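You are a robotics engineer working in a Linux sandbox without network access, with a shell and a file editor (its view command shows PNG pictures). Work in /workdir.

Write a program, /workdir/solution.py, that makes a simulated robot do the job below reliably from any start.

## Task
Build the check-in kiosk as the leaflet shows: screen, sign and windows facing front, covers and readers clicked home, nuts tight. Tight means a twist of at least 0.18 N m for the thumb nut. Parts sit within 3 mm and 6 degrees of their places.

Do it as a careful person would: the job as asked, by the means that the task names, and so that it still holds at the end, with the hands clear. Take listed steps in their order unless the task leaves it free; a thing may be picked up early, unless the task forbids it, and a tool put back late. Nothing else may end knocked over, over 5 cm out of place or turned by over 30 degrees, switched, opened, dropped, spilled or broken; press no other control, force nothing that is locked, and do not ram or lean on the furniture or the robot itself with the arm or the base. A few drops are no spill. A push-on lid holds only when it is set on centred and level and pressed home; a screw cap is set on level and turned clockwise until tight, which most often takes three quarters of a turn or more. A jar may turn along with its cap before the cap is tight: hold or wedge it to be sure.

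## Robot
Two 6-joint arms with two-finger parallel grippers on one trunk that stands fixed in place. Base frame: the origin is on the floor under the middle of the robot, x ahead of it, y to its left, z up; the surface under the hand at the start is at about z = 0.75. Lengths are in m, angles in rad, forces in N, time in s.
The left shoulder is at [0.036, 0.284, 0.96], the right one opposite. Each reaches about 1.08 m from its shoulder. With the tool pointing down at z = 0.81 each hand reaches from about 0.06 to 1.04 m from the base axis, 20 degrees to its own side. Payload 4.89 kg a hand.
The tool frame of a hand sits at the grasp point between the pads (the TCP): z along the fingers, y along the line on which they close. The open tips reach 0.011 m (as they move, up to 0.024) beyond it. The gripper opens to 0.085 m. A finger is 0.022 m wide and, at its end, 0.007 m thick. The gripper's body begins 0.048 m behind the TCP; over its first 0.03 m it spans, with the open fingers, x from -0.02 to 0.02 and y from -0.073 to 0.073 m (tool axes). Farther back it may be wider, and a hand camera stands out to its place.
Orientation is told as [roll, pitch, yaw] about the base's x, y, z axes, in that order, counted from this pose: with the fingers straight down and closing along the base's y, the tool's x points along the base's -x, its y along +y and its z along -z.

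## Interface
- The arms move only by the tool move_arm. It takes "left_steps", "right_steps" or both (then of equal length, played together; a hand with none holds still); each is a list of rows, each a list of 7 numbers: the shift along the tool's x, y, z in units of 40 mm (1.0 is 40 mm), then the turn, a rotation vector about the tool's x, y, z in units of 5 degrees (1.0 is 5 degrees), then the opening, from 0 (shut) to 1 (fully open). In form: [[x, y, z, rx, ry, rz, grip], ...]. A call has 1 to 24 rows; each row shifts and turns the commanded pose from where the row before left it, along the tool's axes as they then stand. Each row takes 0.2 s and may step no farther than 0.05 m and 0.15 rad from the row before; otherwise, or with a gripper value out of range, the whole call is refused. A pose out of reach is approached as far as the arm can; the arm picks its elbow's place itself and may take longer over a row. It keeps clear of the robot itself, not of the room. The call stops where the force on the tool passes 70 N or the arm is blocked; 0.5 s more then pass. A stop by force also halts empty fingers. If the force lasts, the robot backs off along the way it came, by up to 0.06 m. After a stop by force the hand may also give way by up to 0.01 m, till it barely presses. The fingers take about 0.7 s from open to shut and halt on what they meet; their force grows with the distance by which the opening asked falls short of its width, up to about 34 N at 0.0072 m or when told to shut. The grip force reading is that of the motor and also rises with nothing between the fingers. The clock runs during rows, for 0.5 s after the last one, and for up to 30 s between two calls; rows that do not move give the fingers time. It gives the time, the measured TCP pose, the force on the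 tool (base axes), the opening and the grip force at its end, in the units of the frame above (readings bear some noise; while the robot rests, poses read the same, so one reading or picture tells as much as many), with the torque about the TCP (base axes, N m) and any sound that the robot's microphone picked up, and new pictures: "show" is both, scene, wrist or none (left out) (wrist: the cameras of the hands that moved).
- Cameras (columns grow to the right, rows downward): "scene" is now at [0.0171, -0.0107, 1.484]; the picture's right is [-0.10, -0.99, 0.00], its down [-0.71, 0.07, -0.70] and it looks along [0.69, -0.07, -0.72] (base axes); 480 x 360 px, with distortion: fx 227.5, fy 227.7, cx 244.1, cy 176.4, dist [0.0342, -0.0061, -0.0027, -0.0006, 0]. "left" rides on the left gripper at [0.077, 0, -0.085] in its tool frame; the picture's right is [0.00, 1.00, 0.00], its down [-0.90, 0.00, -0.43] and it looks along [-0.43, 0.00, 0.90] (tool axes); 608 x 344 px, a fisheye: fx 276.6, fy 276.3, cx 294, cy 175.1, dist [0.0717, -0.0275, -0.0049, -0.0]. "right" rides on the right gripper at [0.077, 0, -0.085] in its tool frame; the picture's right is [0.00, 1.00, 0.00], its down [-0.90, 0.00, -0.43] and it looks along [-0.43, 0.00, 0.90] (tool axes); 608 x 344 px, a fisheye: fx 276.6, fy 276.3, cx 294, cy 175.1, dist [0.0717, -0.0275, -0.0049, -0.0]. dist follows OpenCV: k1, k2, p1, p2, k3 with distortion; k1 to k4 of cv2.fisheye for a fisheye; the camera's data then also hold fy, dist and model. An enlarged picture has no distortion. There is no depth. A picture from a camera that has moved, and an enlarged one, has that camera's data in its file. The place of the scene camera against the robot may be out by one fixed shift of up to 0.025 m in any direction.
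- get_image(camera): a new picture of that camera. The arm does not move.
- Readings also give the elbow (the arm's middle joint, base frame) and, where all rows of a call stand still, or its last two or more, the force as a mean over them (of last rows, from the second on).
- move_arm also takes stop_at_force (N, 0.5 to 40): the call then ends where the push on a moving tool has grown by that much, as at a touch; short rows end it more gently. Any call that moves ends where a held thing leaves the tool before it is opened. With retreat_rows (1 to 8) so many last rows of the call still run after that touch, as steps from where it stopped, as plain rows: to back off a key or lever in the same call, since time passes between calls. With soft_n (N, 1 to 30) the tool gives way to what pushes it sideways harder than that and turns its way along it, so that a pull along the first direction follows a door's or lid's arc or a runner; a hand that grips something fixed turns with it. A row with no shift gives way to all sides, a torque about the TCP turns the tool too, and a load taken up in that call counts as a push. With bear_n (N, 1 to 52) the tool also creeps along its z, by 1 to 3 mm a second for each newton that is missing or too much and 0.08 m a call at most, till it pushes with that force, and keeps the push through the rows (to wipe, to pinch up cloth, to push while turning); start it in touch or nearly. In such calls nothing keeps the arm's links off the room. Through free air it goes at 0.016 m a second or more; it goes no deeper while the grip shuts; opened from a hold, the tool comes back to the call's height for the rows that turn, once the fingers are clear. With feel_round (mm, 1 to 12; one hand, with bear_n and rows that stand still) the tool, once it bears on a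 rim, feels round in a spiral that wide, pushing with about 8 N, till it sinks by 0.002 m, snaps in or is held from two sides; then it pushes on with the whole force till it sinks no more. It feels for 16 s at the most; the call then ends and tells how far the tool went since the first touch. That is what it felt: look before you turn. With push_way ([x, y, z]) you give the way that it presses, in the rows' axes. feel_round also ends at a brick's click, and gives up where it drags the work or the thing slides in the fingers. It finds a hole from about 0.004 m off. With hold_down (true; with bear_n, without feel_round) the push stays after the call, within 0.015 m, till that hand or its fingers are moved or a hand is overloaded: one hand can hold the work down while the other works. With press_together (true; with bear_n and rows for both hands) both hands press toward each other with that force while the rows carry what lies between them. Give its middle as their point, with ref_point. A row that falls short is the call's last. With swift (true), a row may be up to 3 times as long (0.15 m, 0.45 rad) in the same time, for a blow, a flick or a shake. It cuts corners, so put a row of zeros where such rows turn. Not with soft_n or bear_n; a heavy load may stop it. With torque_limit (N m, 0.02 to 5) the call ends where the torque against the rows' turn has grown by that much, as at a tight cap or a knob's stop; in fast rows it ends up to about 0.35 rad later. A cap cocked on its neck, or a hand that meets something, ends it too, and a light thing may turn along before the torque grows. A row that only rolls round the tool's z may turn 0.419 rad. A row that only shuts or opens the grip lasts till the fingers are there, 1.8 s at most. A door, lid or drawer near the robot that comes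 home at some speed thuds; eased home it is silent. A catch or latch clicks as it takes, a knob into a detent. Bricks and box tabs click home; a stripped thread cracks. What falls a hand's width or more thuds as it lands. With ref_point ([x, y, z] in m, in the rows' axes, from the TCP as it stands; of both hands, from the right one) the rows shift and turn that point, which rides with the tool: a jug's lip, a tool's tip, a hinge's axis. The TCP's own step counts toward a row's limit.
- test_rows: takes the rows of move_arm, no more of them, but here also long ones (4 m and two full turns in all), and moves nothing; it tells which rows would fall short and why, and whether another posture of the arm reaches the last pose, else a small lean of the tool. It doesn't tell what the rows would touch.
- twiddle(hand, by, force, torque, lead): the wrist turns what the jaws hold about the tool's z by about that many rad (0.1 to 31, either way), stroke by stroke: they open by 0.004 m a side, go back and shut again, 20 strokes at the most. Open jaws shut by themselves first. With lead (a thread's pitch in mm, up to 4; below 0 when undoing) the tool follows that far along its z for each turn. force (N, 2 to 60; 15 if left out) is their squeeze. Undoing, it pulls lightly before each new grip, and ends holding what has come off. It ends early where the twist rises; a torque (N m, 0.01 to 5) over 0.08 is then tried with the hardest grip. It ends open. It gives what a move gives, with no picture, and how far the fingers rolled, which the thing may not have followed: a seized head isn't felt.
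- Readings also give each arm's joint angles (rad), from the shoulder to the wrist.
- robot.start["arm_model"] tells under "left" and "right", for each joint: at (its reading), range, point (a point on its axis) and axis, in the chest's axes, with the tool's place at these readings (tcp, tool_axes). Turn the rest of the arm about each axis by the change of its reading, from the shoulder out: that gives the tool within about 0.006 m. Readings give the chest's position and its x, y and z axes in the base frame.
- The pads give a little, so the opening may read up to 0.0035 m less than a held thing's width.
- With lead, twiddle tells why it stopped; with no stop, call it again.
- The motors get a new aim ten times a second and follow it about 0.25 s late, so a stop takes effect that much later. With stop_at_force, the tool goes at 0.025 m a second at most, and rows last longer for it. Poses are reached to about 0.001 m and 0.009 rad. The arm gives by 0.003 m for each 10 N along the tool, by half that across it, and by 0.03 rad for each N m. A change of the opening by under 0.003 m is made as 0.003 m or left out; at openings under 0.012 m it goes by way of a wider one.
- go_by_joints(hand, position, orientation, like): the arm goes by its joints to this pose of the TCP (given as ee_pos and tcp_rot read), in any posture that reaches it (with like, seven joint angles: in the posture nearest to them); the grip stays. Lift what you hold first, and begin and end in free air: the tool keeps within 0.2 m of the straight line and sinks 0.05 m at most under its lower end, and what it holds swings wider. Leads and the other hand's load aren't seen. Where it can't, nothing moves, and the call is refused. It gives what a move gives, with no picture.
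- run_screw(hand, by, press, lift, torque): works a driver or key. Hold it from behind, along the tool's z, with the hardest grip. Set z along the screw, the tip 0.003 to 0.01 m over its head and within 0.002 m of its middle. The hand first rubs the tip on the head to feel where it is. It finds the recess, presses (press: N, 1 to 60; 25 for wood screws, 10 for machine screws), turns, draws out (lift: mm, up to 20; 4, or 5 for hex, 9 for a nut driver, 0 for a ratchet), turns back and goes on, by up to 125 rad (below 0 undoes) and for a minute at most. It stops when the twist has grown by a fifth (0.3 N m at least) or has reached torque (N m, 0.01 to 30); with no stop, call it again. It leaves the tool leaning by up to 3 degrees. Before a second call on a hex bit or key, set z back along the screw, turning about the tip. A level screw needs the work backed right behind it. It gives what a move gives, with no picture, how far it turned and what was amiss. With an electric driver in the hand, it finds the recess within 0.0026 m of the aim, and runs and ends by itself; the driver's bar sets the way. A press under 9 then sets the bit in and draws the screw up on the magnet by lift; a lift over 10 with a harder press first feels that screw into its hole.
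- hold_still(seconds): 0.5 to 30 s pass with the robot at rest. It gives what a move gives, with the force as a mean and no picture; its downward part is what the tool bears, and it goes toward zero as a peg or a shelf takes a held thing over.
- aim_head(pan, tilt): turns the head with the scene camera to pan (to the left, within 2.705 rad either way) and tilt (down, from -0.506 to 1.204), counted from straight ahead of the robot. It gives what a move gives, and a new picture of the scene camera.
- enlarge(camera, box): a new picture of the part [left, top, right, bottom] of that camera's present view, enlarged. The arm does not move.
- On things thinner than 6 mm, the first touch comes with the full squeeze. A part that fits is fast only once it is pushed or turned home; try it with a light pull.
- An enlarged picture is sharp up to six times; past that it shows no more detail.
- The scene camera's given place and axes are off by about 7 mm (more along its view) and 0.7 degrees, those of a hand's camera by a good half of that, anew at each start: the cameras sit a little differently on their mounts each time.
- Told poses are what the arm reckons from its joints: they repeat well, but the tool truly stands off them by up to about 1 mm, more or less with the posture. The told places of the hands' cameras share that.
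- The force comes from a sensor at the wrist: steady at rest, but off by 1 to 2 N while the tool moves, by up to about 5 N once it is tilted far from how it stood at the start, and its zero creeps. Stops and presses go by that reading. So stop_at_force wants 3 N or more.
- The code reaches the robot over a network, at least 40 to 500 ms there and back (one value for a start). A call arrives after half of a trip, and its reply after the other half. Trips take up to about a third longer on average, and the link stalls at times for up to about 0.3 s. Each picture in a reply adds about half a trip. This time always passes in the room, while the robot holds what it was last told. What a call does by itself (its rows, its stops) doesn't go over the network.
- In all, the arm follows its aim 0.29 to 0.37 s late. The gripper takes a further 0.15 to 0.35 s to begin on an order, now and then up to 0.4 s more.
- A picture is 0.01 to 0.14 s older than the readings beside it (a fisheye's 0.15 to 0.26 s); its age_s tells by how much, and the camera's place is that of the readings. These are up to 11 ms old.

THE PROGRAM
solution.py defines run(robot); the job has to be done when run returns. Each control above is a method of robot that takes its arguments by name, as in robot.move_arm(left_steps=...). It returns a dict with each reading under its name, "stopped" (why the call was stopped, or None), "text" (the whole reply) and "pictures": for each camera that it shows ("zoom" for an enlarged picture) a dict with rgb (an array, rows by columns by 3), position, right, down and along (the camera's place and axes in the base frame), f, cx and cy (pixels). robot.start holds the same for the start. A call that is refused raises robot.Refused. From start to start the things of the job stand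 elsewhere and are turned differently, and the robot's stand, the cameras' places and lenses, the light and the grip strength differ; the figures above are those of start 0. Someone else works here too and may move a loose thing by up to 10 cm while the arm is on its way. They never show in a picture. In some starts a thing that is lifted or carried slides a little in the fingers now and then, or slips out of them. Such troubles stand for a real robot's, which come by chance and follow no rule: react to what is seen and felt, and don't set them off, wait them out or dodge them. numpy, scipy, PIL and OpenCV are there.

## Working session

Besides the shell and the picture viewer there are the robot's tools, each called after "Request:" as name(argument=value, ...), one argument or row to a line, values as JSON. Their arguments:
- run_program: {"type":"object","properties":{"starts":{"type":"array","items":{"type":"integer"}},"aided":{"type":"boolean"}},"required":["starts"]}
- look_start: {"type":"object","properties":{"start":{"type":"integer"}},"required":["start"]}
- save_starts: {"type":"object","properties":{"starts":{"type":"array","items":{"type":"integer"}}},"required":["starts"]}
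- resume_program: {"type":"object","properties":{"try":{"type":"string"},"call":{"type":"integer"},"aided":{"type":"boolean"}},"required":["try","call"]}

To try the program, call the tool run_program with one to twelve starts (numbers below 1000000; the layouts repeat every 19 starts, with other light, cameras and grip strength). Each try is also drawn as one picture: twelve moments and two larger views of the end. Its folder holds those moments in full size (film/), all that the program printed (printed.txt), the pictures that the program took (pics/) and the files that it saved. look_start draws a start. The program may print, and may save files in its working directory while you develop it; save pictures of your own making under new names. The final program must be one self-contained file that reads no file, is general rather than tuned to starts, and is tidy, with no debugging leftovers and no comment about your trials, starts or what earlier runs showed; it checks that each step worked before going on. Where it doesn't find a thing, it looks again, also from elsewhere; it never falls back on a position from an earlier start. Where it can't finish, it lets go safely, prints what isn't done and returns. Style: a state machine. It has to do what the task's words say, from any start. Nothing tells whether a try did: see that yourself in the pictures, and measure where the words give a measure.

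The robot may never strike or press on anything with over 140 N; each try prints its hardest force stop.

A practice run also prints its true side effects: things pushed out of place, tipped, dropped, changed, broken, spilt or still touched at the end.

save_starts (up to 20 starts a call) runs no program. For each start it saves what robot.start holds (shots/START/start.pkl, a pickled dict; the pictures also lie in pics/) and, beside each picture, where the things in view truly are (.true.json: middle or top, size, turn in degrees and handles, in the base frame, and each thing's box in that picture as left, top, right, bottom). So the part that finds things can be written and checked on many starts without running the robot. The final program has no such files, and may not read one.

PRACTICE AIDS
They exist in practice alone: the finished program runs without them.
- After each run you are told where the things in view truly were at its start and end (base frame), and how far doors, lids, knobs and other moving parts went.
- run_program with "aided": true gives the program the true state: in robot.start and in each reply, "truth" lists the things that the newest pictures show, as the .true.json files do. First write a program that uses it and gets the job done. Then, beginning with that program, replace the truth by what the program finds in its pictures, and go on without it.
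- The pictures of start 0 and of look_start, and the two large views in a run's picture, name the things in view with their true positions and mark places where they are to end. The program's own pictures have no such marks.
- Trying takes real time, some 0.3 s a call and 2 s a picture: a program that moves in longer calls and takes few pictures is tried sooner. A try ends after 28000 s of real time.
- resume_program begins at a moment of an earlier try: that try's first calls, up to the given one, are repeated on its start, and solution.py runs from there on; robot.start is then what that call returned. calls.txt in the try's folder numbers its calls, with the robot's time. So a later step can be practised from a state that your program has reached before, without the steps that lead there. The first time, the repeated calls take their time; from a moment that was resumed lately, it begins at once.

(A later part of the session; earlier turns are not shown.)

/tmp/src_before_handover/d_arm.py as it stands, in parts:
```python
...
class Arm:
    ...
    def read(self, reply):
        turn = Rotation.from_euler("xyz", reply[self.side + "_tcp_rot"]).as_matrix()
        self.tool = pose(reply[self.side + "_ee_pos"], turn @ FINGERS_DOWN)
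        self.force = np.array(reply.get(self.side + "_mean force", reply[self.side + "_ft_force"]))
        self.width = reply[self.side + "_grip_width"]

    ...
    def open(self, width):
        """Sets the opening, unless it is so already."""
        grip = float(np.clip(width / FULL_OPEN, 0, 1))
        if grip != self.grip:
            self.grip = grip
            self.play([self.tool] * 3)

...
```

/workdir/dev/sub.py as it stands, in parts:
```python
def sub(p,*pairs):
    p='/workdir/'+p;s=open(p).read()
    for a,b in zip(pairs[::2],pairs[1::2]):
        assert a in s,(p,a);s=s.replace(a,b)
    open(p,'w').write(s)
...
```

```bash
cd /workdir; sed -n 1,290p src/g_task.py
```

```text
# ---------------------------------------------------------------- the state machine

SURVEY_HEIGHT = 1.07
SURVEY_COLUMNS = {"right": (-0.64, -0.47, -0.3, -0.13), "left": (0.55, 0.38, 0.21, 0.04)}
SEARCH_RADII = (0.24, 0.36, 2.0, 2.0)
VISITS = 16
NUT_TORQUE = 0.28
HOPS = sorted((1.2 * np.array([0.87 * i, j + i % 2 / 2]) for i in range(-2, 3) for j in range(-2, 3 - i % 2)), key=norm)


class State(enum.Enum):
    SURVEY = enum.auto()
    CALIBRATE = enum.auto()
    NEXT = enum.auto()
    SEARCH = enum.auto()
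    LOOK = enum.auto()
    PLAN = enum.auto()
    APPROACH = enum.auto()
    GRASP = enum.auto()
    CARRY = enum.auto()
    LAY_DOWN = enum.auto()
    HAND_OVER = enum.auto()
    FIND_BASE = enum.auto()
    ALIGN = enum.auto()
    ENTER = enum.auto()
    THREAD = enum.auto()
    PRESS = enum.auto()
    BACK_OUT = enum.auto()
    TIGHTEN = enum.auto()
    RELEASE = enum.auto()
    CHECK = enum.auto()
    FINISH = enum.auto()
    GIVE_UP = enum.auto()
    DONE = enum.auto()


class Job:
    """Each state is the method of the same name: it does its work and gives the next state."""

    def __init__(self, robot):
        right, left = self.arms = Arm(robot, "right"), Arm(robot, "left")
        right.other, left.other = left, right
        self.bench = Bench()
        self.views = []
        self.place = self.thing = self.move = self.arm = self.held = self.lost_at = self.free = None
        self.final = self.home = False
        self.misses = self.misfits = 0
        self.visits = collections.Counter()

    def step(self, state):
        self.visits[state] += 1
        if self.visits[state] > (3 if state is State.SURVEY else VISITS):
            return State.GIVE_UP
        if self.held is not None and not self.holding():
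            return self.slipped()
        return getattr(self, state.name.lower())()

    def slipped(self):
        """A part that left the pads right over one end of its move is looked for there first."""
        thing = self.thing
        thing.pose, self.held = self.arm.tool @ self.held, None
        for stop in (self.move.start, self.move.end):
            if stop.rise and norm((thing.middle - apply(stop.pose, thing.kind.shape.mid))[:2]) < 0.02:
                thing.pose = stop.pose
                return State.LOOK
        return State.SEARCH

    # ---- moving and looking

    def holding(self):
        return self.arm.width > self.move.width - min(5 * MM, self.move.width / 2)

    def load(self, arm):
        """The solids of what this hand holds, in its tool's frame."""
        return self.thing.kind.shape.solids.at(self.held) if arm is self.arm and self.held is not None else Boxes()

    def obstacles(self, arm):
        """What this hand has to keep clear of."""
        if self.held is None:
            return self.bench.obstacles()
        return self.bench.obstacles(self.thing) + self.load(arm.other).at(arm.other.tool)

    def travel(self, arm, goal):
        """Takes the hand, with what it holds, to the goal by a free way."""
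        load = self.load(arm)
        corners = plan_path(arm, goal, self.obstacles(arm), load)
        return corners is not None and not arm.go(*corners, step=0.03 if len(load) else 0.045)["stopped"]

    def parked(self, arm):
        return gap(arm.tool, arm.parked)[0] < 0.01

    def park(self, arm):
        return self.parked(arm) or self.travel(arm, arm.parked)

    def take_up(self, arm, target, sides, obstacles):
        """Takes the camera to the first of these sides of the target that it can get to."""
        for T in itertools.islice(viewpoints(arm, target, sides, obstacles), 8):
            if self.travel(arm, T):
                arm.open(FULL_OPEN)
                return True
        return False

    def watch(self, arm, target, radius, side):
        """A view of the target from about that side, in a list that is empty where there is no way to it."""
        obstacles = self.obstacles(arm)
        arrived = self.take_up(arm, target, open_sides(arm, target, radius, side, obstacles), obstacles)
        return [arm.look(target, radius)] if arrived else []

    def sweep(self, arms, middle=Z, radius=np.inf):
        """Views of the table from above, all over or round one spot."""
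        views = []
        for arm in arms:
            spots = [(x, y) for i, y in enumerate(SURVEY_COLUMNS[arm.side])
                     for x in (0.52, 0.65, 0.78, 0.9)[::(-1) ** i]]
            for spot in spots:
                if norm(spot - middle[:2] - (0.04, 0)) < radius:
                    T = pose((*spot, SURVEY_HEIGHT), FINGERS_DOWN)
                    while not arm.reaches(T):
                        T = shifted(T, 0.01 * unit((arm.shoulder - T[:3, 3]) * (1, 1, 0)))
                    if self.park(arm.other) and self.travel(arm, T):
                        arm.open(FULL_OPEN)
                        views.append(arm.look(apply(arm.tool, (0.03, 0, 0.3)), 0.23))
        return views

    # ---- finding things

    def survey(self):
        for arm in self.arms:
            arm.go(shifted(arm.tool, Z * (SURVEY_HEIGHT + 0.03 - arm.tool[2, 3])))
        self.views = self.sweep(self.arms)
        return State.CALIBRATE

    def calibrate(self):
        bench, found = self.bench, []
        for arm in self.arms[::-1]:
            own = [view for view in self.views if view.camera is arm.camera]
            relief = Relief(own, (0.4, -0.35), (1.0, 0.3))
            base = relief.search(BASE, [BASE.resting(np.eye(3))], 1)[0][1]
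            self.park(arm.other)
            views = []
            for yaw, lean, distance in ((0, 0.25, 0.38), (0, 0.7, 0.36), (1.4, 0.65, 0.38), (1.6, 0.1, 0.31),
                                        (-1.6, 0.1, 0.36), (-1.4, 0.65, 0.36), (2.5 * arm.mirror[1], 0.3, 0.32)):
                nearer = unit((arm.shoulder - base[:3, 3]) * (1, 1, 0)) * 0.02
                poses = (arm.aim(base[:3, 3] + k * nearer, distance, yaw, lean, 0.25) for k in range(8))
                T = next(filter(arm.reaches, poses), None)
                if T is not None and not arm.go(T, rest=3)["stopped"]:
                    views.append(arm.look(base[:3, 3], 0.16))
            arm.go(shifted(arm.tool, Z * max(SURVEY_HEIGHT - arm.tool[2, 3], 0.01)))
            bench.base = calibrate(arm.camera, views, base)
            found.append(agreement(BASE.shape, bench.base, views)[0])
        if min(found) < 0.55:
            for arm in self.arms:
                arm.camera = Camera()
            bench.base = None
            return State.SURVEY
        relief = Relief(self.views, *WORK_AREA)
        bench.spot_leaflet(relief)
        bench.spot_parts(relief)
        bench.spot_boards(relief)
        return State.NEXT

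    def next(self):
        self.visits.clear()
        self.bench.mirages.clear()
        self.place = next((place for place in LEAFLET_STEPS if place not in self.bench.fitted), None)
        if self.place is None:
            return State.FINISH
        self.move = self.lost_at = None
        self.home, self.misses = False, 0
        goal = apply(self.bench.base, self.place.pose[:3, 3])
        things = [thing for thing in self.bench.loose if thing.kind is self.place.kind]
        return self.choose(min(things, key=lambda thing: norm(thing.middle - goal), default=None))

    def choose(self, thing):
        self.thing = thing
        if thing is None:
            return State.SEARCH
        self.arm = min(self.arms, key=lambda arm: norm(arm.shoulder - thing.middle))
        return State.LOOK

    def search(self):
        bench, kind = self.bench, self.place.kind
        if self.thing is not None:
            bench.loose.remove(self.thing)
            self.lost_at = self.thing.middle if self.misses == 0 else self.lost_at
        if self.misses == len(SEARCH_RADII):
            return State.GIVE_UP
        middle, radius = (Z, 2.0) if self.lost_at is None else (self.lost_at, SEARCH_RADII[self.misses])
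        self.misses += 1
        views = self.sweep(sorted(self.arms, key=self.parked), middle, radius)
        low, high = (np.clip(middle[:2] + way * radius, *WORK_AREA) for way in (-1, 1))
        found = bench.spot(kind, kind.falls(), Relief(views, low, high, bench.obstacles()), spare=3)
        bench.loose += found
        return self.choose(found[0] if found else None)

    def look(self):
        arm, thing, kind = self.arm, self.thing, self.thing.kind
        self.park(arm.other)
        others = self.bench.obstacles(thing)
        radius = norm(kind.shape.size) / 2 + 0.025
        toward = unit((arm.shoulder - thing.middle) * (1, 1, 0))
        views = []
        for turn in (-1.2, 1.2):
            views += self.watch(arm, thing.middle, radius, rot(Z * turn) @ toward + 1.4 * Z)
        T = locate(kind, thing.pose, views, others)
        if likelihood(kind, T, views, others) < SEEN:
            self.bench.mirages += [thing] * (self.misses > 0)
            return State.SEARCH
        tried = [-Z]
        for guess in T @ np.array(kind.alike) if kind.face else ():
            normal = guess[:3, :3] @ kind.face[1]
            if max(np.dot(tried, normal)) < 0.7 and print_contrast(kind, guess, views, others) is None:
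                if facing(kind, T, views, others)[1]:
                    break
                tried.append(normal)
                views += self.watch(arm, thing.middle, radius, normal + 0.8 * Z)
        thing.pose = settle(kind, facing(kind, T, views, others)[0], views, others)
        self.views, self.misses = views, 0
        return self.accept() if self.home and self.in_place() else State.PLAN

    def find_base(self):
        bench = self.bench
        arm = self.arm.other
        views = [view for turn in (-1, 0, 1) for view in self.watch(
            arm, bench.base[:3, 3], 0.3, rot(Z * turn) @ unit((arm.shoulder - bench.base[:3, 3]) * (1, 1, 0)) + 1.4 * Z)]
        T = hunt(bench.kiosk, around(bench.base, bench.base[:3, 3], (X, Y, Z), (112, 112, 30), (4, 4, 2)), views, 2)
        T = fit(bench.kiosk, T, views, (5, 4, 3, 2, 1.5, 1), weight=ON_TOP)
        if agreement(bench.kiosk, T, views)[0] > agreement(bench.kiosk, bench.base, views)[0]:
            bench.base = T
        self.park(arm)
        return State.CARRY

    # ---- picking up and carrying

    def plan(self):
        self.move, self.final = plan_move(self.bench, self.thing, self.place, (self.arm, self.arm.other))
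        if self.move is None:
            return State.LOOK if self.visits[State.PLAN] < 3 else State.GIVE_UP
        if self.move.arm is not self.arm:
            self.arm = self.move.arm
            return State.LOOK
        return State.APPROACH

    def above_pick(self):
        return shifted(self.move.pick, way_up(self.move.pick) * self.move.start.rise)

    def approach(self):
        arm, thing, move = self.arm, self.thing, self.move
        shape, others = thing.kind.shape, self.bench.obstacles(thing)
        if not self.travel(arm, self.above_pick()):
            return State.LOOK
        arm.open(move.width + move.start.opening)
        views = [arm.look(thing.middle, norm(shape.size) / 2 + 0.015)]
        T = settle(thing.kind, thing.pose, self.views + views, others)
        if agreement(shape, T, views, others)[0] < 0.3:
            return State.LOOK
        move.pick = T @ inv(thing.pose) @ move.pick
        thing.pose = T
        return State.GRASP

    def grasp(self):
        arm, thing, move = self.arm, self.thing, self.move
        above = self.above_pick()
        arm.go(above, rest=0)
        if arm.go(move.pick, step=0.005, stop_at_force=6)["stopped"]:
            arm.go(shifted(arm.tool, way_up(arm.tool) * 2 * MM))
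        if gap(arm.tool, move.pick)[0] < 5 * MM:
            arm.open(0)
            if abs(arm.width - move.width + 1.5 * MM) < 3.5 * MM:
                self.held, self.misfits, self.home = inv(arm.tool) @ thing.pose, 0, False
                self.free, arm.heard = arm.force, ""
                if self.started():
                    return State.TIGHTEN if thing.kind is NUT else State.PRESS
                stuck = arm.go(above, step=0.008, stop_at_force=12)["stopped"]
                if not self.holding() or (not stuck and arm.width < move.width + 1.2 * MM):
                    return State.CARRY
                arm.go(move.pick, step=0.004, stop_at_force=4)
                self.held = None
            arm.open(move.width + move.start.opening)
        arm.go(above, step=0.01)
        return State.LOOK

    def started(self):
        """Whether the part stands in the mouth of its place already, the right way round."""
        off, turn = gap(self.arm.tool, self.target(self.height()))
        return self.final and self.height() < self.place.depth and off < 4 * MM and turn < 0.15

    def target(self, height):
```

```bash
cd /workdir; sed -n 291,560p src/g_task.py; cat dev/dbg.py
```

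```text
        """The tool pose that holds the part so high above where the move ends."""
        goal = self.bench.base @ self.place.pose if self.final else self.move.end.pose
        kind = self.thing.kind
        if kind.round:
            planned = self.move.put @ self.held
            upright = Z if planned[:3, 2] @ goal[:3, 2] > 0 else -Z
            axes = rot(swing(planned[:3, 2], goal[:3, :3] @ upright)) @ planned[:3, :3]
            T = pose(apply(goal, kind.shape.mid) - axes @ kind.shape.mid, axes) @ inv(self.held)
        else:
            T = min(goal @ kind.same @ inv(self.held), key=lambda T: gap(T, self.move.put)[1])
        return shifted(T, Z * height)

    def carry(self):
        if not (self.park(self.arm.other) and self.travel(self.arm, self.target(self.move.end.rise))):
            return State.CARRY
        return State.ALIGN if self.final else State.HAND_OVER if self.move.sequel else State.LAY_DOWN

    def follow(self, views):
        """Updates how the part sits between the pads."""
        tool = self.arm.tool
        self.held = inv(tool) @ slide(self.thing.kind.shape, tool @ self.held, tool, views,
                                      self.bench.obstacles(self.thing))

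    def lay_down(self):
        arm, shape = self.arm, self.thing.kind.shape
        self.follow([arm.look(apply(arm.tool @ self.held, shape.mid), norm(shape.size) / 2 + 0.015)])
        arm.go(self.target(0.008), step=0.005, stop_at_force=4)
        if self.holding():
            arm.go(self.target(-0.006), step=0.0008, stop_at_force=3)
        if not self.holding():
            return State.LAY_DOWN
        self.let_go()
        return State.LOOK

    def hand_over(self):
        giver, taker, sequel, shape = self.arm, self.arm.other, self.move.sequel, self.thing.kind.shape
        grip, radius = inv(sequel.start.pose) @ sequel.pick, norm(shape.size) / 2 + 0.015
        if not self.travel(taker, backed_off(giver.tool @ self.held @ grip)):
            return State.HAND_OVER
        taker.open(sequel.width + 0.016)
        views = [arm.look(apply(giver.tool @ self.held, shape.mid), radius) for arm in (giver, taker)]
        self.follow(views)
        T = fit(shape, giver.tool @ self.held, views[1:], (3, 2, 1.5, 1), weight=belief((2, 2, 2, 0.4, 0.4, 0.4)))
        taker.go(backed_off(T @ grip), rest=0)
        if self.holding() and not taker.go(T @ grip, step=0.005, stop_at_force=5)["stopped"]:
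            taker.open(0)
            if abs(taker.width - sequel.width) < 2.5 * MM:
                giver.open(self.move.width + 0.016)
                giver.go(backed_off(giver.tool), step=0.008)
                self.arm, self.move, self.held, self.final = taker, sequel, inv(grip), True
                return State.CARRY
            taker.open(sequel.width + 0.016)
        taker.go(backed_off(taker.tool), step=0.008)
        return State.HAND_OVER

    def let_go(self):
        arm, move = self.arm, self.move
        self.thing.pose, self.held = arm.tool @ self.held, None
        arm.open(max(move.width + move.end.opening, 0.014))
        arm.go(shifted(arm.tool, way_up(arm.tool) * min(move.end.rise, 0.06)), step=0.008)

    # ---- fitting

    def height(self):
        """How far above its seat the part is."""
        return self.arm.tool[2, 3] - self.target(0)[2, 3]

    def down(self):
        return [float(v) for v in -self.arm.tool[2, :3]]

    def second_view(self, target, screens):
        """The other hand's view, set right by the kiosk in it, in a list that is empty where that hand is away."""
        bench, helper = self.bench, self.arm.other
        if self.parked(helper):
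            return []
        view = helper.look(target, norm(self.thing.kind.shape.size) / 2 + 0.05)
        poses = around(bench.base, target, view.pose[:3, :3].T, (6, 6, 0.5), (0.5, 0.5, 0.25))
        seen = fit(bench.kiosk, hunt(bench.kiosk, poses, [view], 0.4, screens), [view], (1.5, 1.5, 1, 1), screens,
                   belief((2, 2, 2, 0.3, 0.3, 0.3)))
        view.tool = bench.base @ inv(seen) @ view.tool
        return [view]

    def bring_helper(self):
        """Takes the other hand's camera to a new side from which it sees the held part well."""
        arm, helper, shape = self.arm, self.arm.other, self.thing.kind.shape
        tool = self.target(self.place.depth + 15 * MM)
        middle = apply(tool @ self.held, shape.mid)
        screens = self.bench.obstacles(self.thing).grown(5 * MM) + arm.body(tool)
        used = unit(apply(helper.tool, CAMERA[:3, 3]) - middle) * (not self.parked(helper))
        sides = [side for side in telling_sides(shape, tool @ self.held, tool, screens) if side @ used < 0.85]
        obstacles = self.obstacles(helper)
        for roll in range(0, 360, 20 if self.place.kind is NUT else 360):
            obstacles += arm.body(self.target(0) @ turned(Z, roll))
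        self.take_up(helper, middle - 0.01 * Z, sides, obstacles)

    def align(self):
        arm, bench, place, shape = self.arm, self.bench, self.place, self.thing.kind.shape
        self.bring_helper()
        wide = 25 * MM, 0.14, (3, 3, 1, 0.1, 0.1, 2)
        close = 12 * MM, norm(shape.size[:2]) / 2 + 0.03, (1, 1, 0.2, 0.05, 0.05, 0.2)
        for count, (above, radius, spread) in enumerate([wide] + [close] * 3):
            if arm.go(self.target(place.depth + above), step=0.01)["stopped"] or not self.holding():
                return State.BACK_OUT
            entry = apply(bench.base @ place.pose, (place.depth + above) * Z)
            view, load, before = arm.look(entry, radius), self.load(arm).at(arm.tool), self.held
            bench.base = fit(bench.kiosk, bench.base, [view], (3, 2, 1.5, 1, 1), load, belief(spread))
            if agreement(bench.kiosk, bench.base, [view], load)[0] < 0.3:
                return State.FIND_BASE
            self.follow([view] + self.second_view((entry + apply(arm.tool @ self.held, shape.mid)) / 2, load))
            if count and shape.travel(before, self.held) < 2.5 * MM:
                break
        arm.go(self.target(place.depth + 4 * MM), step=0.004, rest=3)
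        self.free, arm.heard = arm.force, ""
        return State.THREAD if place.ends else State.ENTER

    def enter(self):
        arm, place = self.arm, self.place
        arm.go(self.target(place.depth - 3.5 * MM), step=0.001, rest=3)
        if arm.force[2] - self.free[2] > 3 and self.holding():
            arm.play([arm.tool] * 2, bear_n=8, feel_round=3, push_way=self.down())
        if self.height() > place.depth - 2 * MM:
            return State.BACK_OUT
        return State.TIGHTEN if place.kind is NUT else State.PRESS

    def poised(self, x, y, z):
        """The tool pose that holds a long part off its entry by x, and by y and z at either end (mm)."""
        place = self.place
        entry = shifted(self.bench.base @ place.pose, place.depth * Z)
        axes = rot(swing(X, np.array([2 * place.ends[0], y[1] - y[0], z[1] - z[0]])))
        return entry @ pose(np.array([x, np.mean(y), np.mean(z)]) * MM, axes) @ inv(entry) @ self.target(place.depth)

    def dips(self, above, *below):
        """Whether the part sinks to these poses without meeting anything; if not, it is raised again."""
        arm = self.arm
        arm.go(above, step=0.003, rest=3)
        free = arm.force
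        for T in below:
            if arm.go(T, step=0.001, rest=3)["stopped"] or arm.force[2] - free[2] > 1.8:
                arm.go(above, step=0.002, rest=0)
                return False
        return True

    def thread(self):
        """Feels one end of a long part into its post, and then the other."""
        back, depths = self.place.ends[1], (3, -2.5, -5)
        for x, y in HOPS:
            if not self.holding() or self.dips(*(self.poised(x + back, (y, y), (z, z + 8)) for z in depths)):
                for dx, dy in HOPS:
                    poses = [self.poised(x + dx - back, (y, y + dy), (-5, z)) for z in depths]
                    if not self.holding() or self.dips(*poses):
                        self.arm.go(self.poised(x + dx / 2, (y, y + dy), (-7, -7)), step=0.001, rest=3)
                        return State.PRESS
                break
        return State.BACK_OUT

    def press(self):
        arm, place, snags = self.arm, self.place, 0
        while self.height() > 4 * MM and snags < 2 and self.holding():
            way = 0.2 * MM * (arm.force - self.free) * (1, 1, 0) - Z * min(self.height() - 2 * MM, 0.028)
            snags += bool(arm.go(shifted(arm.tool, way), step=0.004, rest=3, stop_at_force=8)["stopped"])
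        for push in (place.push, place.push + 14):
            if not self.holding() or self.height() > 0.035:
                break
            arm.play([arm.tool] * 8, bear_n=push, push_way=self.down())
            self.home = "snap" in arm.heard if place.clicks else self.height() < 2.5 * MM
            if self.home:
                return State.RELEASE
        return State.BACK_OUT

    def back_out(self):
        """Draws a part that does not go in up again, to try anew or to grip it anew."""
        arm, move = self.arm, self.move
        arm.go(shifted(arm.tool, Z * 3 * MM), step=0.002)
        free = shifted(arm.tool, Z * max(move.end.rise - self.height(), 0))
        if arm.go(free, step=0.005, stop_at_force=12)["stopped"] and self.holding():
            arm.play([arm.tool] * 8, bear_n=self.place.push, push_way=self.down())
            self.home = self.place.kind is not NUT
            return State.RELEASE
        self.misfits += 1
        if self.misfits < 3:
            return State.ALIGN
        self.move, self.final = plan_aside(self.bench, self.thing, move), False
        return State.CARRY

    def tighten(self):
        arm, move = self.arm, self.move
        height = self.height()
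        self.thing.pose, self.held = arm.tool @ self.held, inv(move.put) @ move.end.pose
        far, turn = gap(arm.tool, self.target(height))
        if far > 1.2 * MM or turn > 0.025:
            arm.open(move.width + 0.01)
            arm.go(self.target(height), step=0.002)
            arm.open(0)
        for _ in range(5):
            reason = arm.call("twiddle", hand=arm.side, by=31, force=20, torque=NUT_TORQUE, lead=1)["stopped"]
            if reason:
                break
        self.home = "torque" in (reason or "")
        self.let_go()
        return State.CHECK

    def release(self):
        self.let_go()
        return State.CHECK

    def in_place(self):
        kind, goal = self.place.kind, self.bench.base @ self.place.pose
        T = self.thing.pose
        turn = (min(angle(T[:3, 2], (goal @ S)[:3, 2]) for S in kind.same) if kind.round
                else min(gap(T, goal @ S)[1] for S in kind.same))
        return norm(self.thing.middle - apply(goal, kind.shape.mid)) < 2.5 * MM and turn < np.radians(4.5)

    def check(self):
        arm, bench, place, thing = self.arm, self.bench, self.place, self.thing
        shape = place.kind.shape
        views = [arm.look(thing.middle, max(norm(shape.size) / 2 + 0.03, 0.07))]
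        bench.base = fit(bench.kiosk, bench.base, views, (2, 1.5, 1, 1), thing.boxes,
                         belief((1, 1, 0.3, 0.05, 0.05, 0.3)))
        views += self.second_view(thing.middle, thing.boxes)
        self.park(arm.other)
        goal, others = bench.base @ place.pose, bench.obstacles(thing)
        poses = around(goal, goal[:3, 3], (Z, goal[:3, 0], Y), (25, 12, 0), (1, 1, 1))
        guesses = (0.08, goal), (0, hunt(shape, poses, views, 0.5, others))
        fits = [(bonus, fit(shape, T, views, (2, 1.5, 1, 1), others, belief((1, 1, 3, 1, 1, 2))))
                for bonus, T in guesses]
        thing.pose = max(fits, key=lambda entry: entry[0] + agreement(shape, entry[1], views, others)[0])[1]
        seen = agreement(shape, thing.pose, views, others)[0] > SEEN
        return self.accept() if self.home and seen and self.in_place() else State.LOOK

    def accept(self):
        self.bench.loose.remove(self.thing)
        self.bench.add_fitted(self.place)
        return State.NEXT

    def finish(self):
        for arm in self.arms:
            self.park(arm)
        return State.DONE

    def give_up(self):
        if self.held is not None:
            self.move, self.final = plan_aside(self.bench, self.thing, self.move), False
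            self.carry()
            self.lay_down()
        print("Not done:", ", ".join(place.kind.name for place in LEAFLET_STEPS if place not in self.bench.fitted))
        return State.FINISH


def run(robot):
    job, state = Job(robot), State.SURVEY
    while state is not State.DONE:
        state = job.step(state)


# ---- development harness
import pickle, os, time, io, sys, traceback
np.set_printoptions(precision=3, suppress=True, linewidth=220)
G = globals()
def log(*a):
    print(*a, file=open('log.txt', 'a'))
def _ids():
    ids = {id(v): ('g', k) for k, v in G.items() if isinstance(v, (Kind,)) or (isinstance(v, type) and v.__module__ == __name__)}
    ids.update({id(p): ('p', i) for i, p in enumerate(LEAFLET_STEPS)})
    ids.update({id(b[0]): ('b', i) for i, b in enumerate(BOARDS)})
    ids.update({id(s): ('s', s.name) for s in State})
    return ids
def dump(obj, f):
    ids = _ids()
    class P(pickle.Pickler):
        def persistent_id(self, o):
            if isinstance(o, Proxy): return ('r', 0)
            if isinstance(o, View): return ('v', o.file, o.camera.side)
            return ids.get(id(o))
    P(open(f, 'wb')).dump(obj)
def load(f, robot=None):
    pend = []
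    class U(pickle.Unpickler):
        def persistent_load(self, k):
            if k[0] == 'v':
                v = loadview(k[1]); pend.append((v, k[2])); return v
            return {'g': lambda: G[k[1]], 'p': lambda: LEAFLET_STEPS[k[1]], 'b': lambda: BOARDS[k[1]][0], 's': lambda: State.__members__.get(k[1], State.DONE), 'r': lambda: robot}[k[0]]()
    job, state = U(open(f, 'rb')).load()
    for v, side in pend: v.camera = [a for a in job.arms if a.side == side][0].camera
    return job, state
def loadview(f):
    d = pickle.load(open(f, 'rb')); c = Camera(); c.mount, c.plate, c.side = d['mount'], d['plate'], d['side']
    d['rgb'] = cv2.imdecode(d['png'], 1)
    v = View(d, d['tool'], c, Boxes(*d['fingers'])); v.file = f; v.truth = d.get('truth'); return v
class Proxy:
    def __init__(s, robot, n=0): s.r, s.n, s.start, s.truth, s.t, s.state = robot, n, robot.start, None, 0, None; s.Refused = robot.Refused
    def __getattr__(s, name):
        def f(**k):
            r = getattr(s.r, name)(**k); s.n += 1; s.truth = r.get('truth') or s.truth; s.t = r.get('t', s.t)
            open('texts.txt', 'a').write('#%d %s %s\n%s\n' % (s.n, name, {a: (b if 'steps' not in a else len(b)) for a, b in k.items()}, r['text']))
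            if name != 'enlarge':
                side = k.get('hand') or ('left' if 'left_steps' in k else 'right')
                if s.state in VERBOSE or r['stopped'] or r.get('heard'):
                    h = job_.height() * 1e3 if job_.held is not None and job_.move is not None and s.state not in ('GRASP','CARRY') else np.nan
                    log('    #%d %s %s h=%.1f F=%s M=%s w=%.1f %s %s' % (s.n, name[:4], ','.join('%s=%s' % (a, b) for a, b in k.items() if a in ('stop_at_force', 'bear_n', 'feel_round', 'soft_n', 'by')),
                          h + (r[side + '_ee_pos'][2] - [a for a in job_.arms if a.side == side][0].tool[2, 3]) * 1e3, np.round(r.get(side + '_mean force', r[side + '_ft_force']), 1), np.round(r[side + '_moment'], 2), r[side + '_grip_width'] * 1e3, str(r['stopped'] or '').replace('stopped in row ', '').replace('the force on the tool changed by as much as was asked; the commanded pose now lies on the row', 'TOUCH')[:60], r.get('heard') or ''))
            return r
        return f
_look = Arm.look
def look_(self, *a, **k):
    v = _look(self, *a, **k); os.makedirs('vw', exist_ok=True); v.file = os.path.abspath('vw/%d.pkl' % self.robot.n); self.camera.side = self.side
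    pickle.dump(dict(png=cv2.imencode('.png', v.rgb)[1], f=v.f, cx=v.centre[0] + .5, cy=v.centre[1] + .5, tool=v.tool, mount=self.camera.mount, plate=self.camera.plate, side=self.side,
                     fingers=(v.fingers.mid, v.fingers.half, v.fingers.axes), truth=self.robot.truth), open(v.file, 'wb'))
    audit(self, v)
    return v
TRUE = {'power pack': 'power pack', 'ballast block': 'ballast block', 'post': 'frame post', 'sill': 'tablet sill', 'tablet': 'check-in tablet', 'rail': 'frame rail', 'sign': 'header sign', 'orange reader': 'ticket scanner', 'blue reader': 'card reader'}
seen_at = {}; events = []
def audit(arm, v, held=False):
    truth = arm.robot.truth or []; job = job_
    if held:
        T = v.tool @ job.held; m = apply(T, job.thing.kind.shape.mid); ts = [t for t in truth if t['name'] == TRUE.get(job.thing.kind.name, job.thing.kind.name)]
        if ts:
            t = min(ts, key=lambda t: norm(m - t['centre'])); e = (t['centre'] - m) @ v.tool[:3, :3] * 1e3; tilt = np.degrees(np.arccos(np.clip(T[2, 2], -1, 1)))
            if norm(e) > 2.5 or abs(tilt - t['tilt']) % 176 > 3.6:
                events.append('%d OFF %s %s tilt %d/%d' % (arm.robot.n, job.thing.kind.name, e.round(1), tilt, t['tilt'])); log('    ' + events[-1])
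    for t in truth:
        name = t['name']
        if job.thing is not None and name == TRUE.get(job.thing.kind.name, job.thing.kind.name) and (arm.robot.state not in ('LOOK', 'APPROACH') or job.visits[State.GRASP]): seen_at.setdefault(name, []).append(t['centre']); continue
        if name in seen_at and min(norm(np.subtract(t['centre'], c)) for c in seen_at[name]) > .004 and len(seen_at[name]) > (name in ('ballast block', 'frame post', 'thumb nut') or 'board' in name):
            events.append('%d MOVED %s %s from %s' % (arm.robot.n, name, t['centre'], seen_at[name][-1])); log('    ' + events[-1])
        if t['centre'] not in seen_at.setdefault(name, []): seen_at[name].append(t['centre'])
Arm.look = look_
def d6(A, B):
    return '%s %s' % (np.round((B[:3, 3] - A[:3, 3]) * 1e3, 1), np.round(np.degrees(rotvec(B[:3, :3] @ A[:3, :3].T)), 1))
_follow = Job.follow
def follow_(self, views):
    was = self.held; _follow(self, views); sh = self.thing.kind.shape; o = self.bench.obstacles(self.thing); M = pose(sh.mid); tool = self.arm.tool
    log('    follow', ' '.join('%.2f>%.2f/%d' % (agreement(sh, tool @ was, [v], o)[0], *agreement(sh, tool @ self.held, [v], o)) for v in views), d6(was @ M, self.held @ M),
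        'kiosk', ' '.join('%.2f/%d' % agreement(self.bench.kiosk, self.bench.base, [v], self.load(self.arm).at(tool)) for v in views))
    audit(self.arm, views[0], True)
Job.follow = follow_
_in_place = Job.in_place
def in_place_(self):
    r = _in_place(self); M = pose(self.thing.kind.shape.mid); goal = self.bench.base @ self.place.pose
    log('    in_place', r, d6(min(goal @ self.thing.kind.same, key=lambda T: gap(T, self.thing.pose)[1]) @ M, self.thing.pose @ M)); return r
Job.in_place = in_place_
def run(robot):
    try: run_(robot)
    except Exception: print('CRASH', ''.join(traceback.format_exc().splitlines(True)[-7:])[-700:])
def run_(robot):
    global job_
    os.makedirs('st', exist_ok=True)
    if RESUME:
        proxy = Proxy(robot, RESUME[1]); job, state = load('/workdir/runs/%s/st/%d.pkl' % RESUME[:2], proxy)
        if len(RESUME) > 2: state = State[RESUME[2]]
    else:
        proxy = Proxy(robot); job, state = Job(proxy), State.SURVEY
    for o, k, v in ((job, 'lost_at', None), (job, 'home', False), (job, 'free', job.arms[0].force), (job, 'misses', 0), (job, 'misfits', 0), (job.bench, 'mirages', []), (job.arms[0], 'heard', ''), (job.arms[1], 'heard', '')): o.__dict__.setdefault(k, v)
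    if job.move is not None: job.move.__dict__.setdefault('sequel', None)
    job_ = job; t0 = time.time(); c0 = time.process_time(); trail = []
    while state is not State.DONE:
        if not os.path.exists('st/%d.pkl' % proxy.n): dump((job, state), 'st/%d.pkl' % proxy.n)
        if state is State.NEXT and len(job.bench.fitted) >= UNTIL: break
        proxy.state = state.name; n = proxy.n; held, base = job.held, job.bench.base; thing = job.thing; was = thing.pose if thing else None
        if state is State.CARRY and job.held is not None and DROPS and job.place.kind.name in DROPS: drop(job, DROPS.pop(job.place.kind.name))
        if state is State.CARRY and job.held is not None and job.holding() and job.place not in dropped and CHANCE:
            dropped.append(job.place); rng = np.random.default_rng([SEED, len(job.bench.fitted), int(abs(job.bench.base[1, 3]) * 1e2)])
            if rng.random() < CHANCE.get(job.place.kind.name, CHANCE['']): casual(job, rng)
        new = job.step(state); note = ''
        if state is State.NEXT and job.place: note = '==== %s t=%d real=%d cpu=%d' % (job.place.kind.name, proxy.t, time.time() - t0, time.process_time() - c0)
        if state is State.PLAN and job.move: note = '%s cost %.1f w %d tilt %d %d final %s' % (job.move.arm.side, job.move.cost, job.move.width * 1e3, *[np.degrees(angle(T[:3, 2], -Z)) for T in (job.move.pick, job.move.put)], job.final) + (' HAND' if job.move.sequel else '')
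        if state in (State.LOOK, State.APPROACH) and thing and new is not State.SEARCH: note = d6(shifted(was, was[:3, :3] @ thing.kind.shape.mid), shifted(thing.pose, thing.pose[:3, :3] @ thing.kind.shape.mid))
        if state is State.SEARCH and job.thing: note = 'found %s up %s' % (job.thing.middle.round(3), job.thing.pose[2, :3])
        if base is not None and job.bench.base is not None and base is not job.bench.base: note += ' base ' + d6(base, job.bench.base)
        log('%d %s %s' % (n, state.name, note)); trail.append(state.name[:2] if state is not State.NEXT else '\n%d %s' % (n, job.place.kind.name if job.place else ''))
        state = new
    usual = ('LO PL AP GR CA AL EN PR RE CH ', 'LO PL AP GR CA AL EN TI CH ', 'LO PL AP GR CA AL TH PR RE CH ', ' ', 'LO PL AP GR CA LA LO PL AP GR CA AL EN PR RE CH ')
    usual += tuple(u.replace('LO PL AP GR CA ', 'LO PL AP GR CA ' + r, 1) for u in usual for r in ('LO PL AP GR CA ', 'SE LO PL AP GR CA '))
    print([x for x in ' '.join(trail).split('\n') if ' '.join(w for w in x.split(' ') if w.isupper() or not w).replace('LO PL LO', 'LO') not in usual and not x.endswith(' FI')][1:])
    print(events[:24])
    print('END t=%d real=%d cpu=%d' % (proxy.t, time.time() - t0, time.process_time() - c0))
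def drop(job, how):
    # lets the part go on purpose: how = (share of the way to its place, roll about its length in degrees, height or None)
    arm = job.arm; rng = np.random.default_rng(SEED + arm.robot.n); s, roll, low = how or (rng.uniform(0.15, 0.95), rng.uniform(-25, 25), None)
    job.park(arm.other); goal = job.target(job.move.end.rise)
    p = arm.tool[:3, 3] * (1 - s) + goal[:3, 3] * s; p[0] = max(p[0], job.bench.base[0, 3] - .09)
    for z, sign in itertools.product(np.arange(low or max(arm.tool[2, 3], goal[2, 3]), 1.25, 0.02), (1, -1)):
        axes = (arm.tool if s < .5 else goal)[:3, :3]; T = pose((*p[:2], z), rot(axes @ (job.held[:3, 0] if not job.thing.kind.round else Y) * np.radians(roll * sign)) @ axes)
        if arm.reaches(T) and arm.reaches(backed_off(T)) and (hand_boxes(FULL_OPEN) + job.load(arm)).at(T).clearance(job.obstacles(arm)) > 0.012 and job.travel(arm, T): break
    arm.open(job.move.width + 0.02)
    if abs(roll) > 25 and not job.thing.kind.round: arm.go(backed_off(arm.tool) @ turned(Z, 0), step=0.03); arm.go(pose(arm.tool[:3, 3] + .05 * Z, axes))
    arm.open(0); log('    DROPPED at', arm.tool[:3, 3].round(3), s, roll)
def casual(job, rng):
    arm = job.arm; job.park(arm.other); up = way_up(job.move.pick); u = rng.random()
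    if u < .6: arm.go(shifted(job.move.pick, up * max(job.move.start.rise * (u < .3), rng.uniform(0.005, 0.12))) if u < .45 else shifted(arm.tool, up * .01), step=.01)
    else:
        corners = plan_path(arm, job.target(job.move.end.rise), job.obstacles(arm), job.load(arm)) or [arm.tool]
        path = [T for A, B in zip([arm.tool] + corners, corners) for T in arm.line(A, B, .02)]
        arm.play(path[:int(len(path) * rng.uniform(.3, 1)) + 1])
    arm.open(job.move.width + 0.02); arm.open(0); log('    DROPPED at', arm.tool[:3, 3].round(3)); events.append('drop ' + job.place.kind.name[:6])
dropped = []; CHANCE = {}
DROPS = {}; SEED = 0
RESUME = None; UNTIL = 99; VERBOSE = ('HAND_OVER', 'ENTER', 'PRESS', 'TIGHTEN', 'THREAD')
```

```bash
cd /workdir; grep -h "PLAN" runs/02[2-6]*/log.txt | grep -E " w (50|62) " | awk '{print $3,$7,$9,$10,$12}' | sort | uniq -c | sort -rn | head -20; cat dev/ld.py dev/t5.py dev/t6.py | head -120
```

```text
      7 right 62 0 0 True
      3 right 50 0 0 True
      2 right 50 44 45 False
      1 right 62 8 60 True
      1 right 62 45 45 True
      1 right 62 44 45 True
      1 right 62 20 0 True
      1 right 62 13 7 True
      1 right 62 12 0 True
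      1 left 50 52 37 False
exec(open('/workdir/dev/lib.py').read());exec(open('/workdir/dev/dbg.py').read())
def R_(run): return glob.glob('/workdir/runs/%03d_*'%int(run))[0] if str(run).isdigit() else '/workdir/runs/'+run
def S_(run,n):
    ns=sorted(int(os.path.basename(f)[:-4]) for f in glob.glob(R_(run)+'/st/*.pkl'));return load(R_(run)+'/st/%d.pkl'%min([k for k in ns if k>=n] or [ns[-1]]))
def V_(run,a,b):
    ns=sorted(int(os.path.basename(f)[:-4]) for f in glob.glob(R_(run)+'/vw/*.pkl'));return [loadview(R_(run)+'/vw/%d.pkl'%n) for n in ns if a<=n<=b]
def show(run,a,b,size=500,cols=3,plain=False,gain=1.5):
    ims=[]
    for v in V_(run,a,b):
        n=int(os.path.basename(v.file)[:-4]);job,st=S_(run,n);items=[]
        if job.thing is not None: items.append((job.thing.kind.shape,v.tool@job.held if job.held is not None else job.thing.pose))
        if job.bench.base is not None: items.append((job.bench.kiosk,job.bench.base))
        im=draw(v,[] if plain else items,gain,size);cv2.putText(im,str(n),(5,15),0,.5,(255,255,0));ims.append(im)
    save('a',ims,min(cols,len(ims)))
NAMES={PACK:'power pack',BLOCK:'ballast block',POST:'frame post',SILL:'tablet sill',TABLET:'check-in tablet',RAIL:'frame rail',SIGN:'header sign',ROLL:'label roll',HOLDER:'stylus holder',STYLUS:'stylus',COVER:'ballast cover',NUT:'thumb nut'}
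def err(kind,T,truth):
    m=apply(T,kind.shape.mid);ts=[t for t in truth or [] if t['name']==NAMES.get(kind)];tilt=np.degrees(np.arccos(np.abs(T[2,:3]).max()))
    if not ts: return 'tilt %.1f'%tilt
    t=min(ts,key=lambda t:norm(m-t['centre']));return '%s tilt %.1f/%d yaw %.1f'%(((m-t['centre'])*1e3).round(1),tilt,t['tilt'],(np.degrees(heading(T))-t['yaw']+45)%90-45)
def states(run,name):
    ns=sorted(int(os.path.basename(f)[:-4]) for f in glob.glob(R_(run)+'/st/*.pkl'));L=[l.split() for l in open(R_(run)+('/log.txt' if os.path.exists(R_(run)+'/log.txt') else '/printed.txt')) if l[0].isdigit()]
    return [(int(a[0]),int(b[0])) for a,b in zip(L,L[1:]) if a[1]==name]
# plan from random fallen poses
exec(open('/workdir/dev/ld.py').read())
rng=np.random.default_rng(int(sys.argv[1]));names=sys.argv[2].split(',');N=int(sys.argv[3])
for name in names:
  for it in range(N):
    run=rng.choice(['022_start11','022_start4','022_start6','022_start9','020_start2','021_start15'])
    n=[int(l.split()[0]) for l in open(R_(run)+'/log.txt') if '==== '+name+' t' in l]
    if not n: continue
    job,st=S_(run,n[0]+1);b=job.bench;thing=job.thing;k=thing.kind
    for a in job.arms: a.tool=a.parked
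    rests=[R for R in k.rests() if k.steady(R) or k.round]
    while True:
        i=rng.integers(len(rests));p=np.r_[b.base[:2,3]*rng.random()+0,0]*0
        s=rng.random();p[:2]=b.base[:2,3]*s+thing.middle[:2]*(1-s)+rng.normal(0,.05,2)
        R=rot(Z*rng.uniform(0,7))@rests[i]
        ok=False
        for h in (0,BOARD,.014):
            T=shifted(k.resting(R,TABLE+h),p)
            if k.shape.solids.at(T).clearance(b.obstacles(thing))>-.0008: ok=True;break
        if ok: break
    thing.pose=T;t=time.time();arms=sorted(job.arms,key=lambda a:norm(a.shoulder-thing.middle))
    m,final=plan_move(b,thing,job.place,arms)
    s='%s %s up %s at %s room %.0f: %.1fs '%(run,name,rests[i][2].round(),thing.middle.round(2),1e3*k.shape.solids.at(shifted(T,.01*Z)).clearance(b.obstacles(thing)[b.obstacles(thing).corners()[:,2].reshape(-1,8).max(1)>T[2,3]+.012]),time.time()-t)
    tl=lambda T:np.degrees(angle(T[:3,2],-Z))
    if m is None: s+='NONE'
    else:
        s+='%s cost %.1f w %d tilt %d %d %s'%(m.arm.side,m.cost,m.width*1e3,tl(m.pick),tl(m.put),'direct' if final else 'hand' if m.sequel else 'lay up %s'%m.end.pose[2,:3].round())
        if m.sequel: s+=' at %s give %s take %s w %d tilt %d %d'%(m.end.pose[:3,3].round(2),(apply(inv(m.end.pose)@m.put,.02*Z)*1e3).round(),(apply(inv(m.end.pose)@m.sequel.pick,.02*Z)*1e3).round(),m.sequel.width*1e3,tl(m.sequel.pick),tl(m.sequel.put))
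    print(s,flush=True)
# replays LOOK's fit: old (settle) against new (locate)
exec(open('/workdir/dev/ld.py').read())
for run in sys.argv[1:]:
    worst=[];t0=time.time();N=0
    for a,b in states(run,'LOOK'):
        job,st=S_(run,a)
        if st is not State.LOOK:
            if job.place is None and not job.bench.fitted or st is State.NEXT: st=job.next()
            if st is not State.LOOK: continue
        views=V_(run,a+1,b)[:2];thing=job.thing;k=thing.kind;o=job.bench.obstacles(thing)
        if not views: continue
        A=settle(k,thing.pose,views,o);B=locate(k,thing.pose,views,o);N+=1
        if norm(apply(A,k.shape.mid)-apply(B,k.shape.mid))>.0015 or likelihood(k,B,views,o)<.5:
            print(run,a,k.name,'%.2f'%likelihood(k,A,views,o),err(k,A,views[-1].truth),'-> %.2f'%likelihood(k,B,views,o),err(k,B,views[-1].truth),flush=True)
    print(run,N,'%.0fs'%(time.time()-t0))
```

```bash
cd /workdir; cp -r src /tmp/src_ctx7; cat > /tmp/e9.py <<'EOF'
import sys; sys.path.insert(0,'/workdir/dev')
exec(open('/workdir/dev/sub.py').read())
EOF
cat dev/sub.py
```

```text
def sub(p,*pairs):
    p='/workdir/'+p;s=open(p).read()
    for a,b in zip(pairs[::2],pairs[1::2]):
        assert a in s,(p,a);s=s.replace(a,b)
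    open(p,'w').write(s)
def between(p,a,b,new):
    p='/workdir/'+p;s=open(p).read();i=s.index(a);j=s.index(b,i) if b else len(s);open(p,'w').write(s[:i]+new+s[j:])
```

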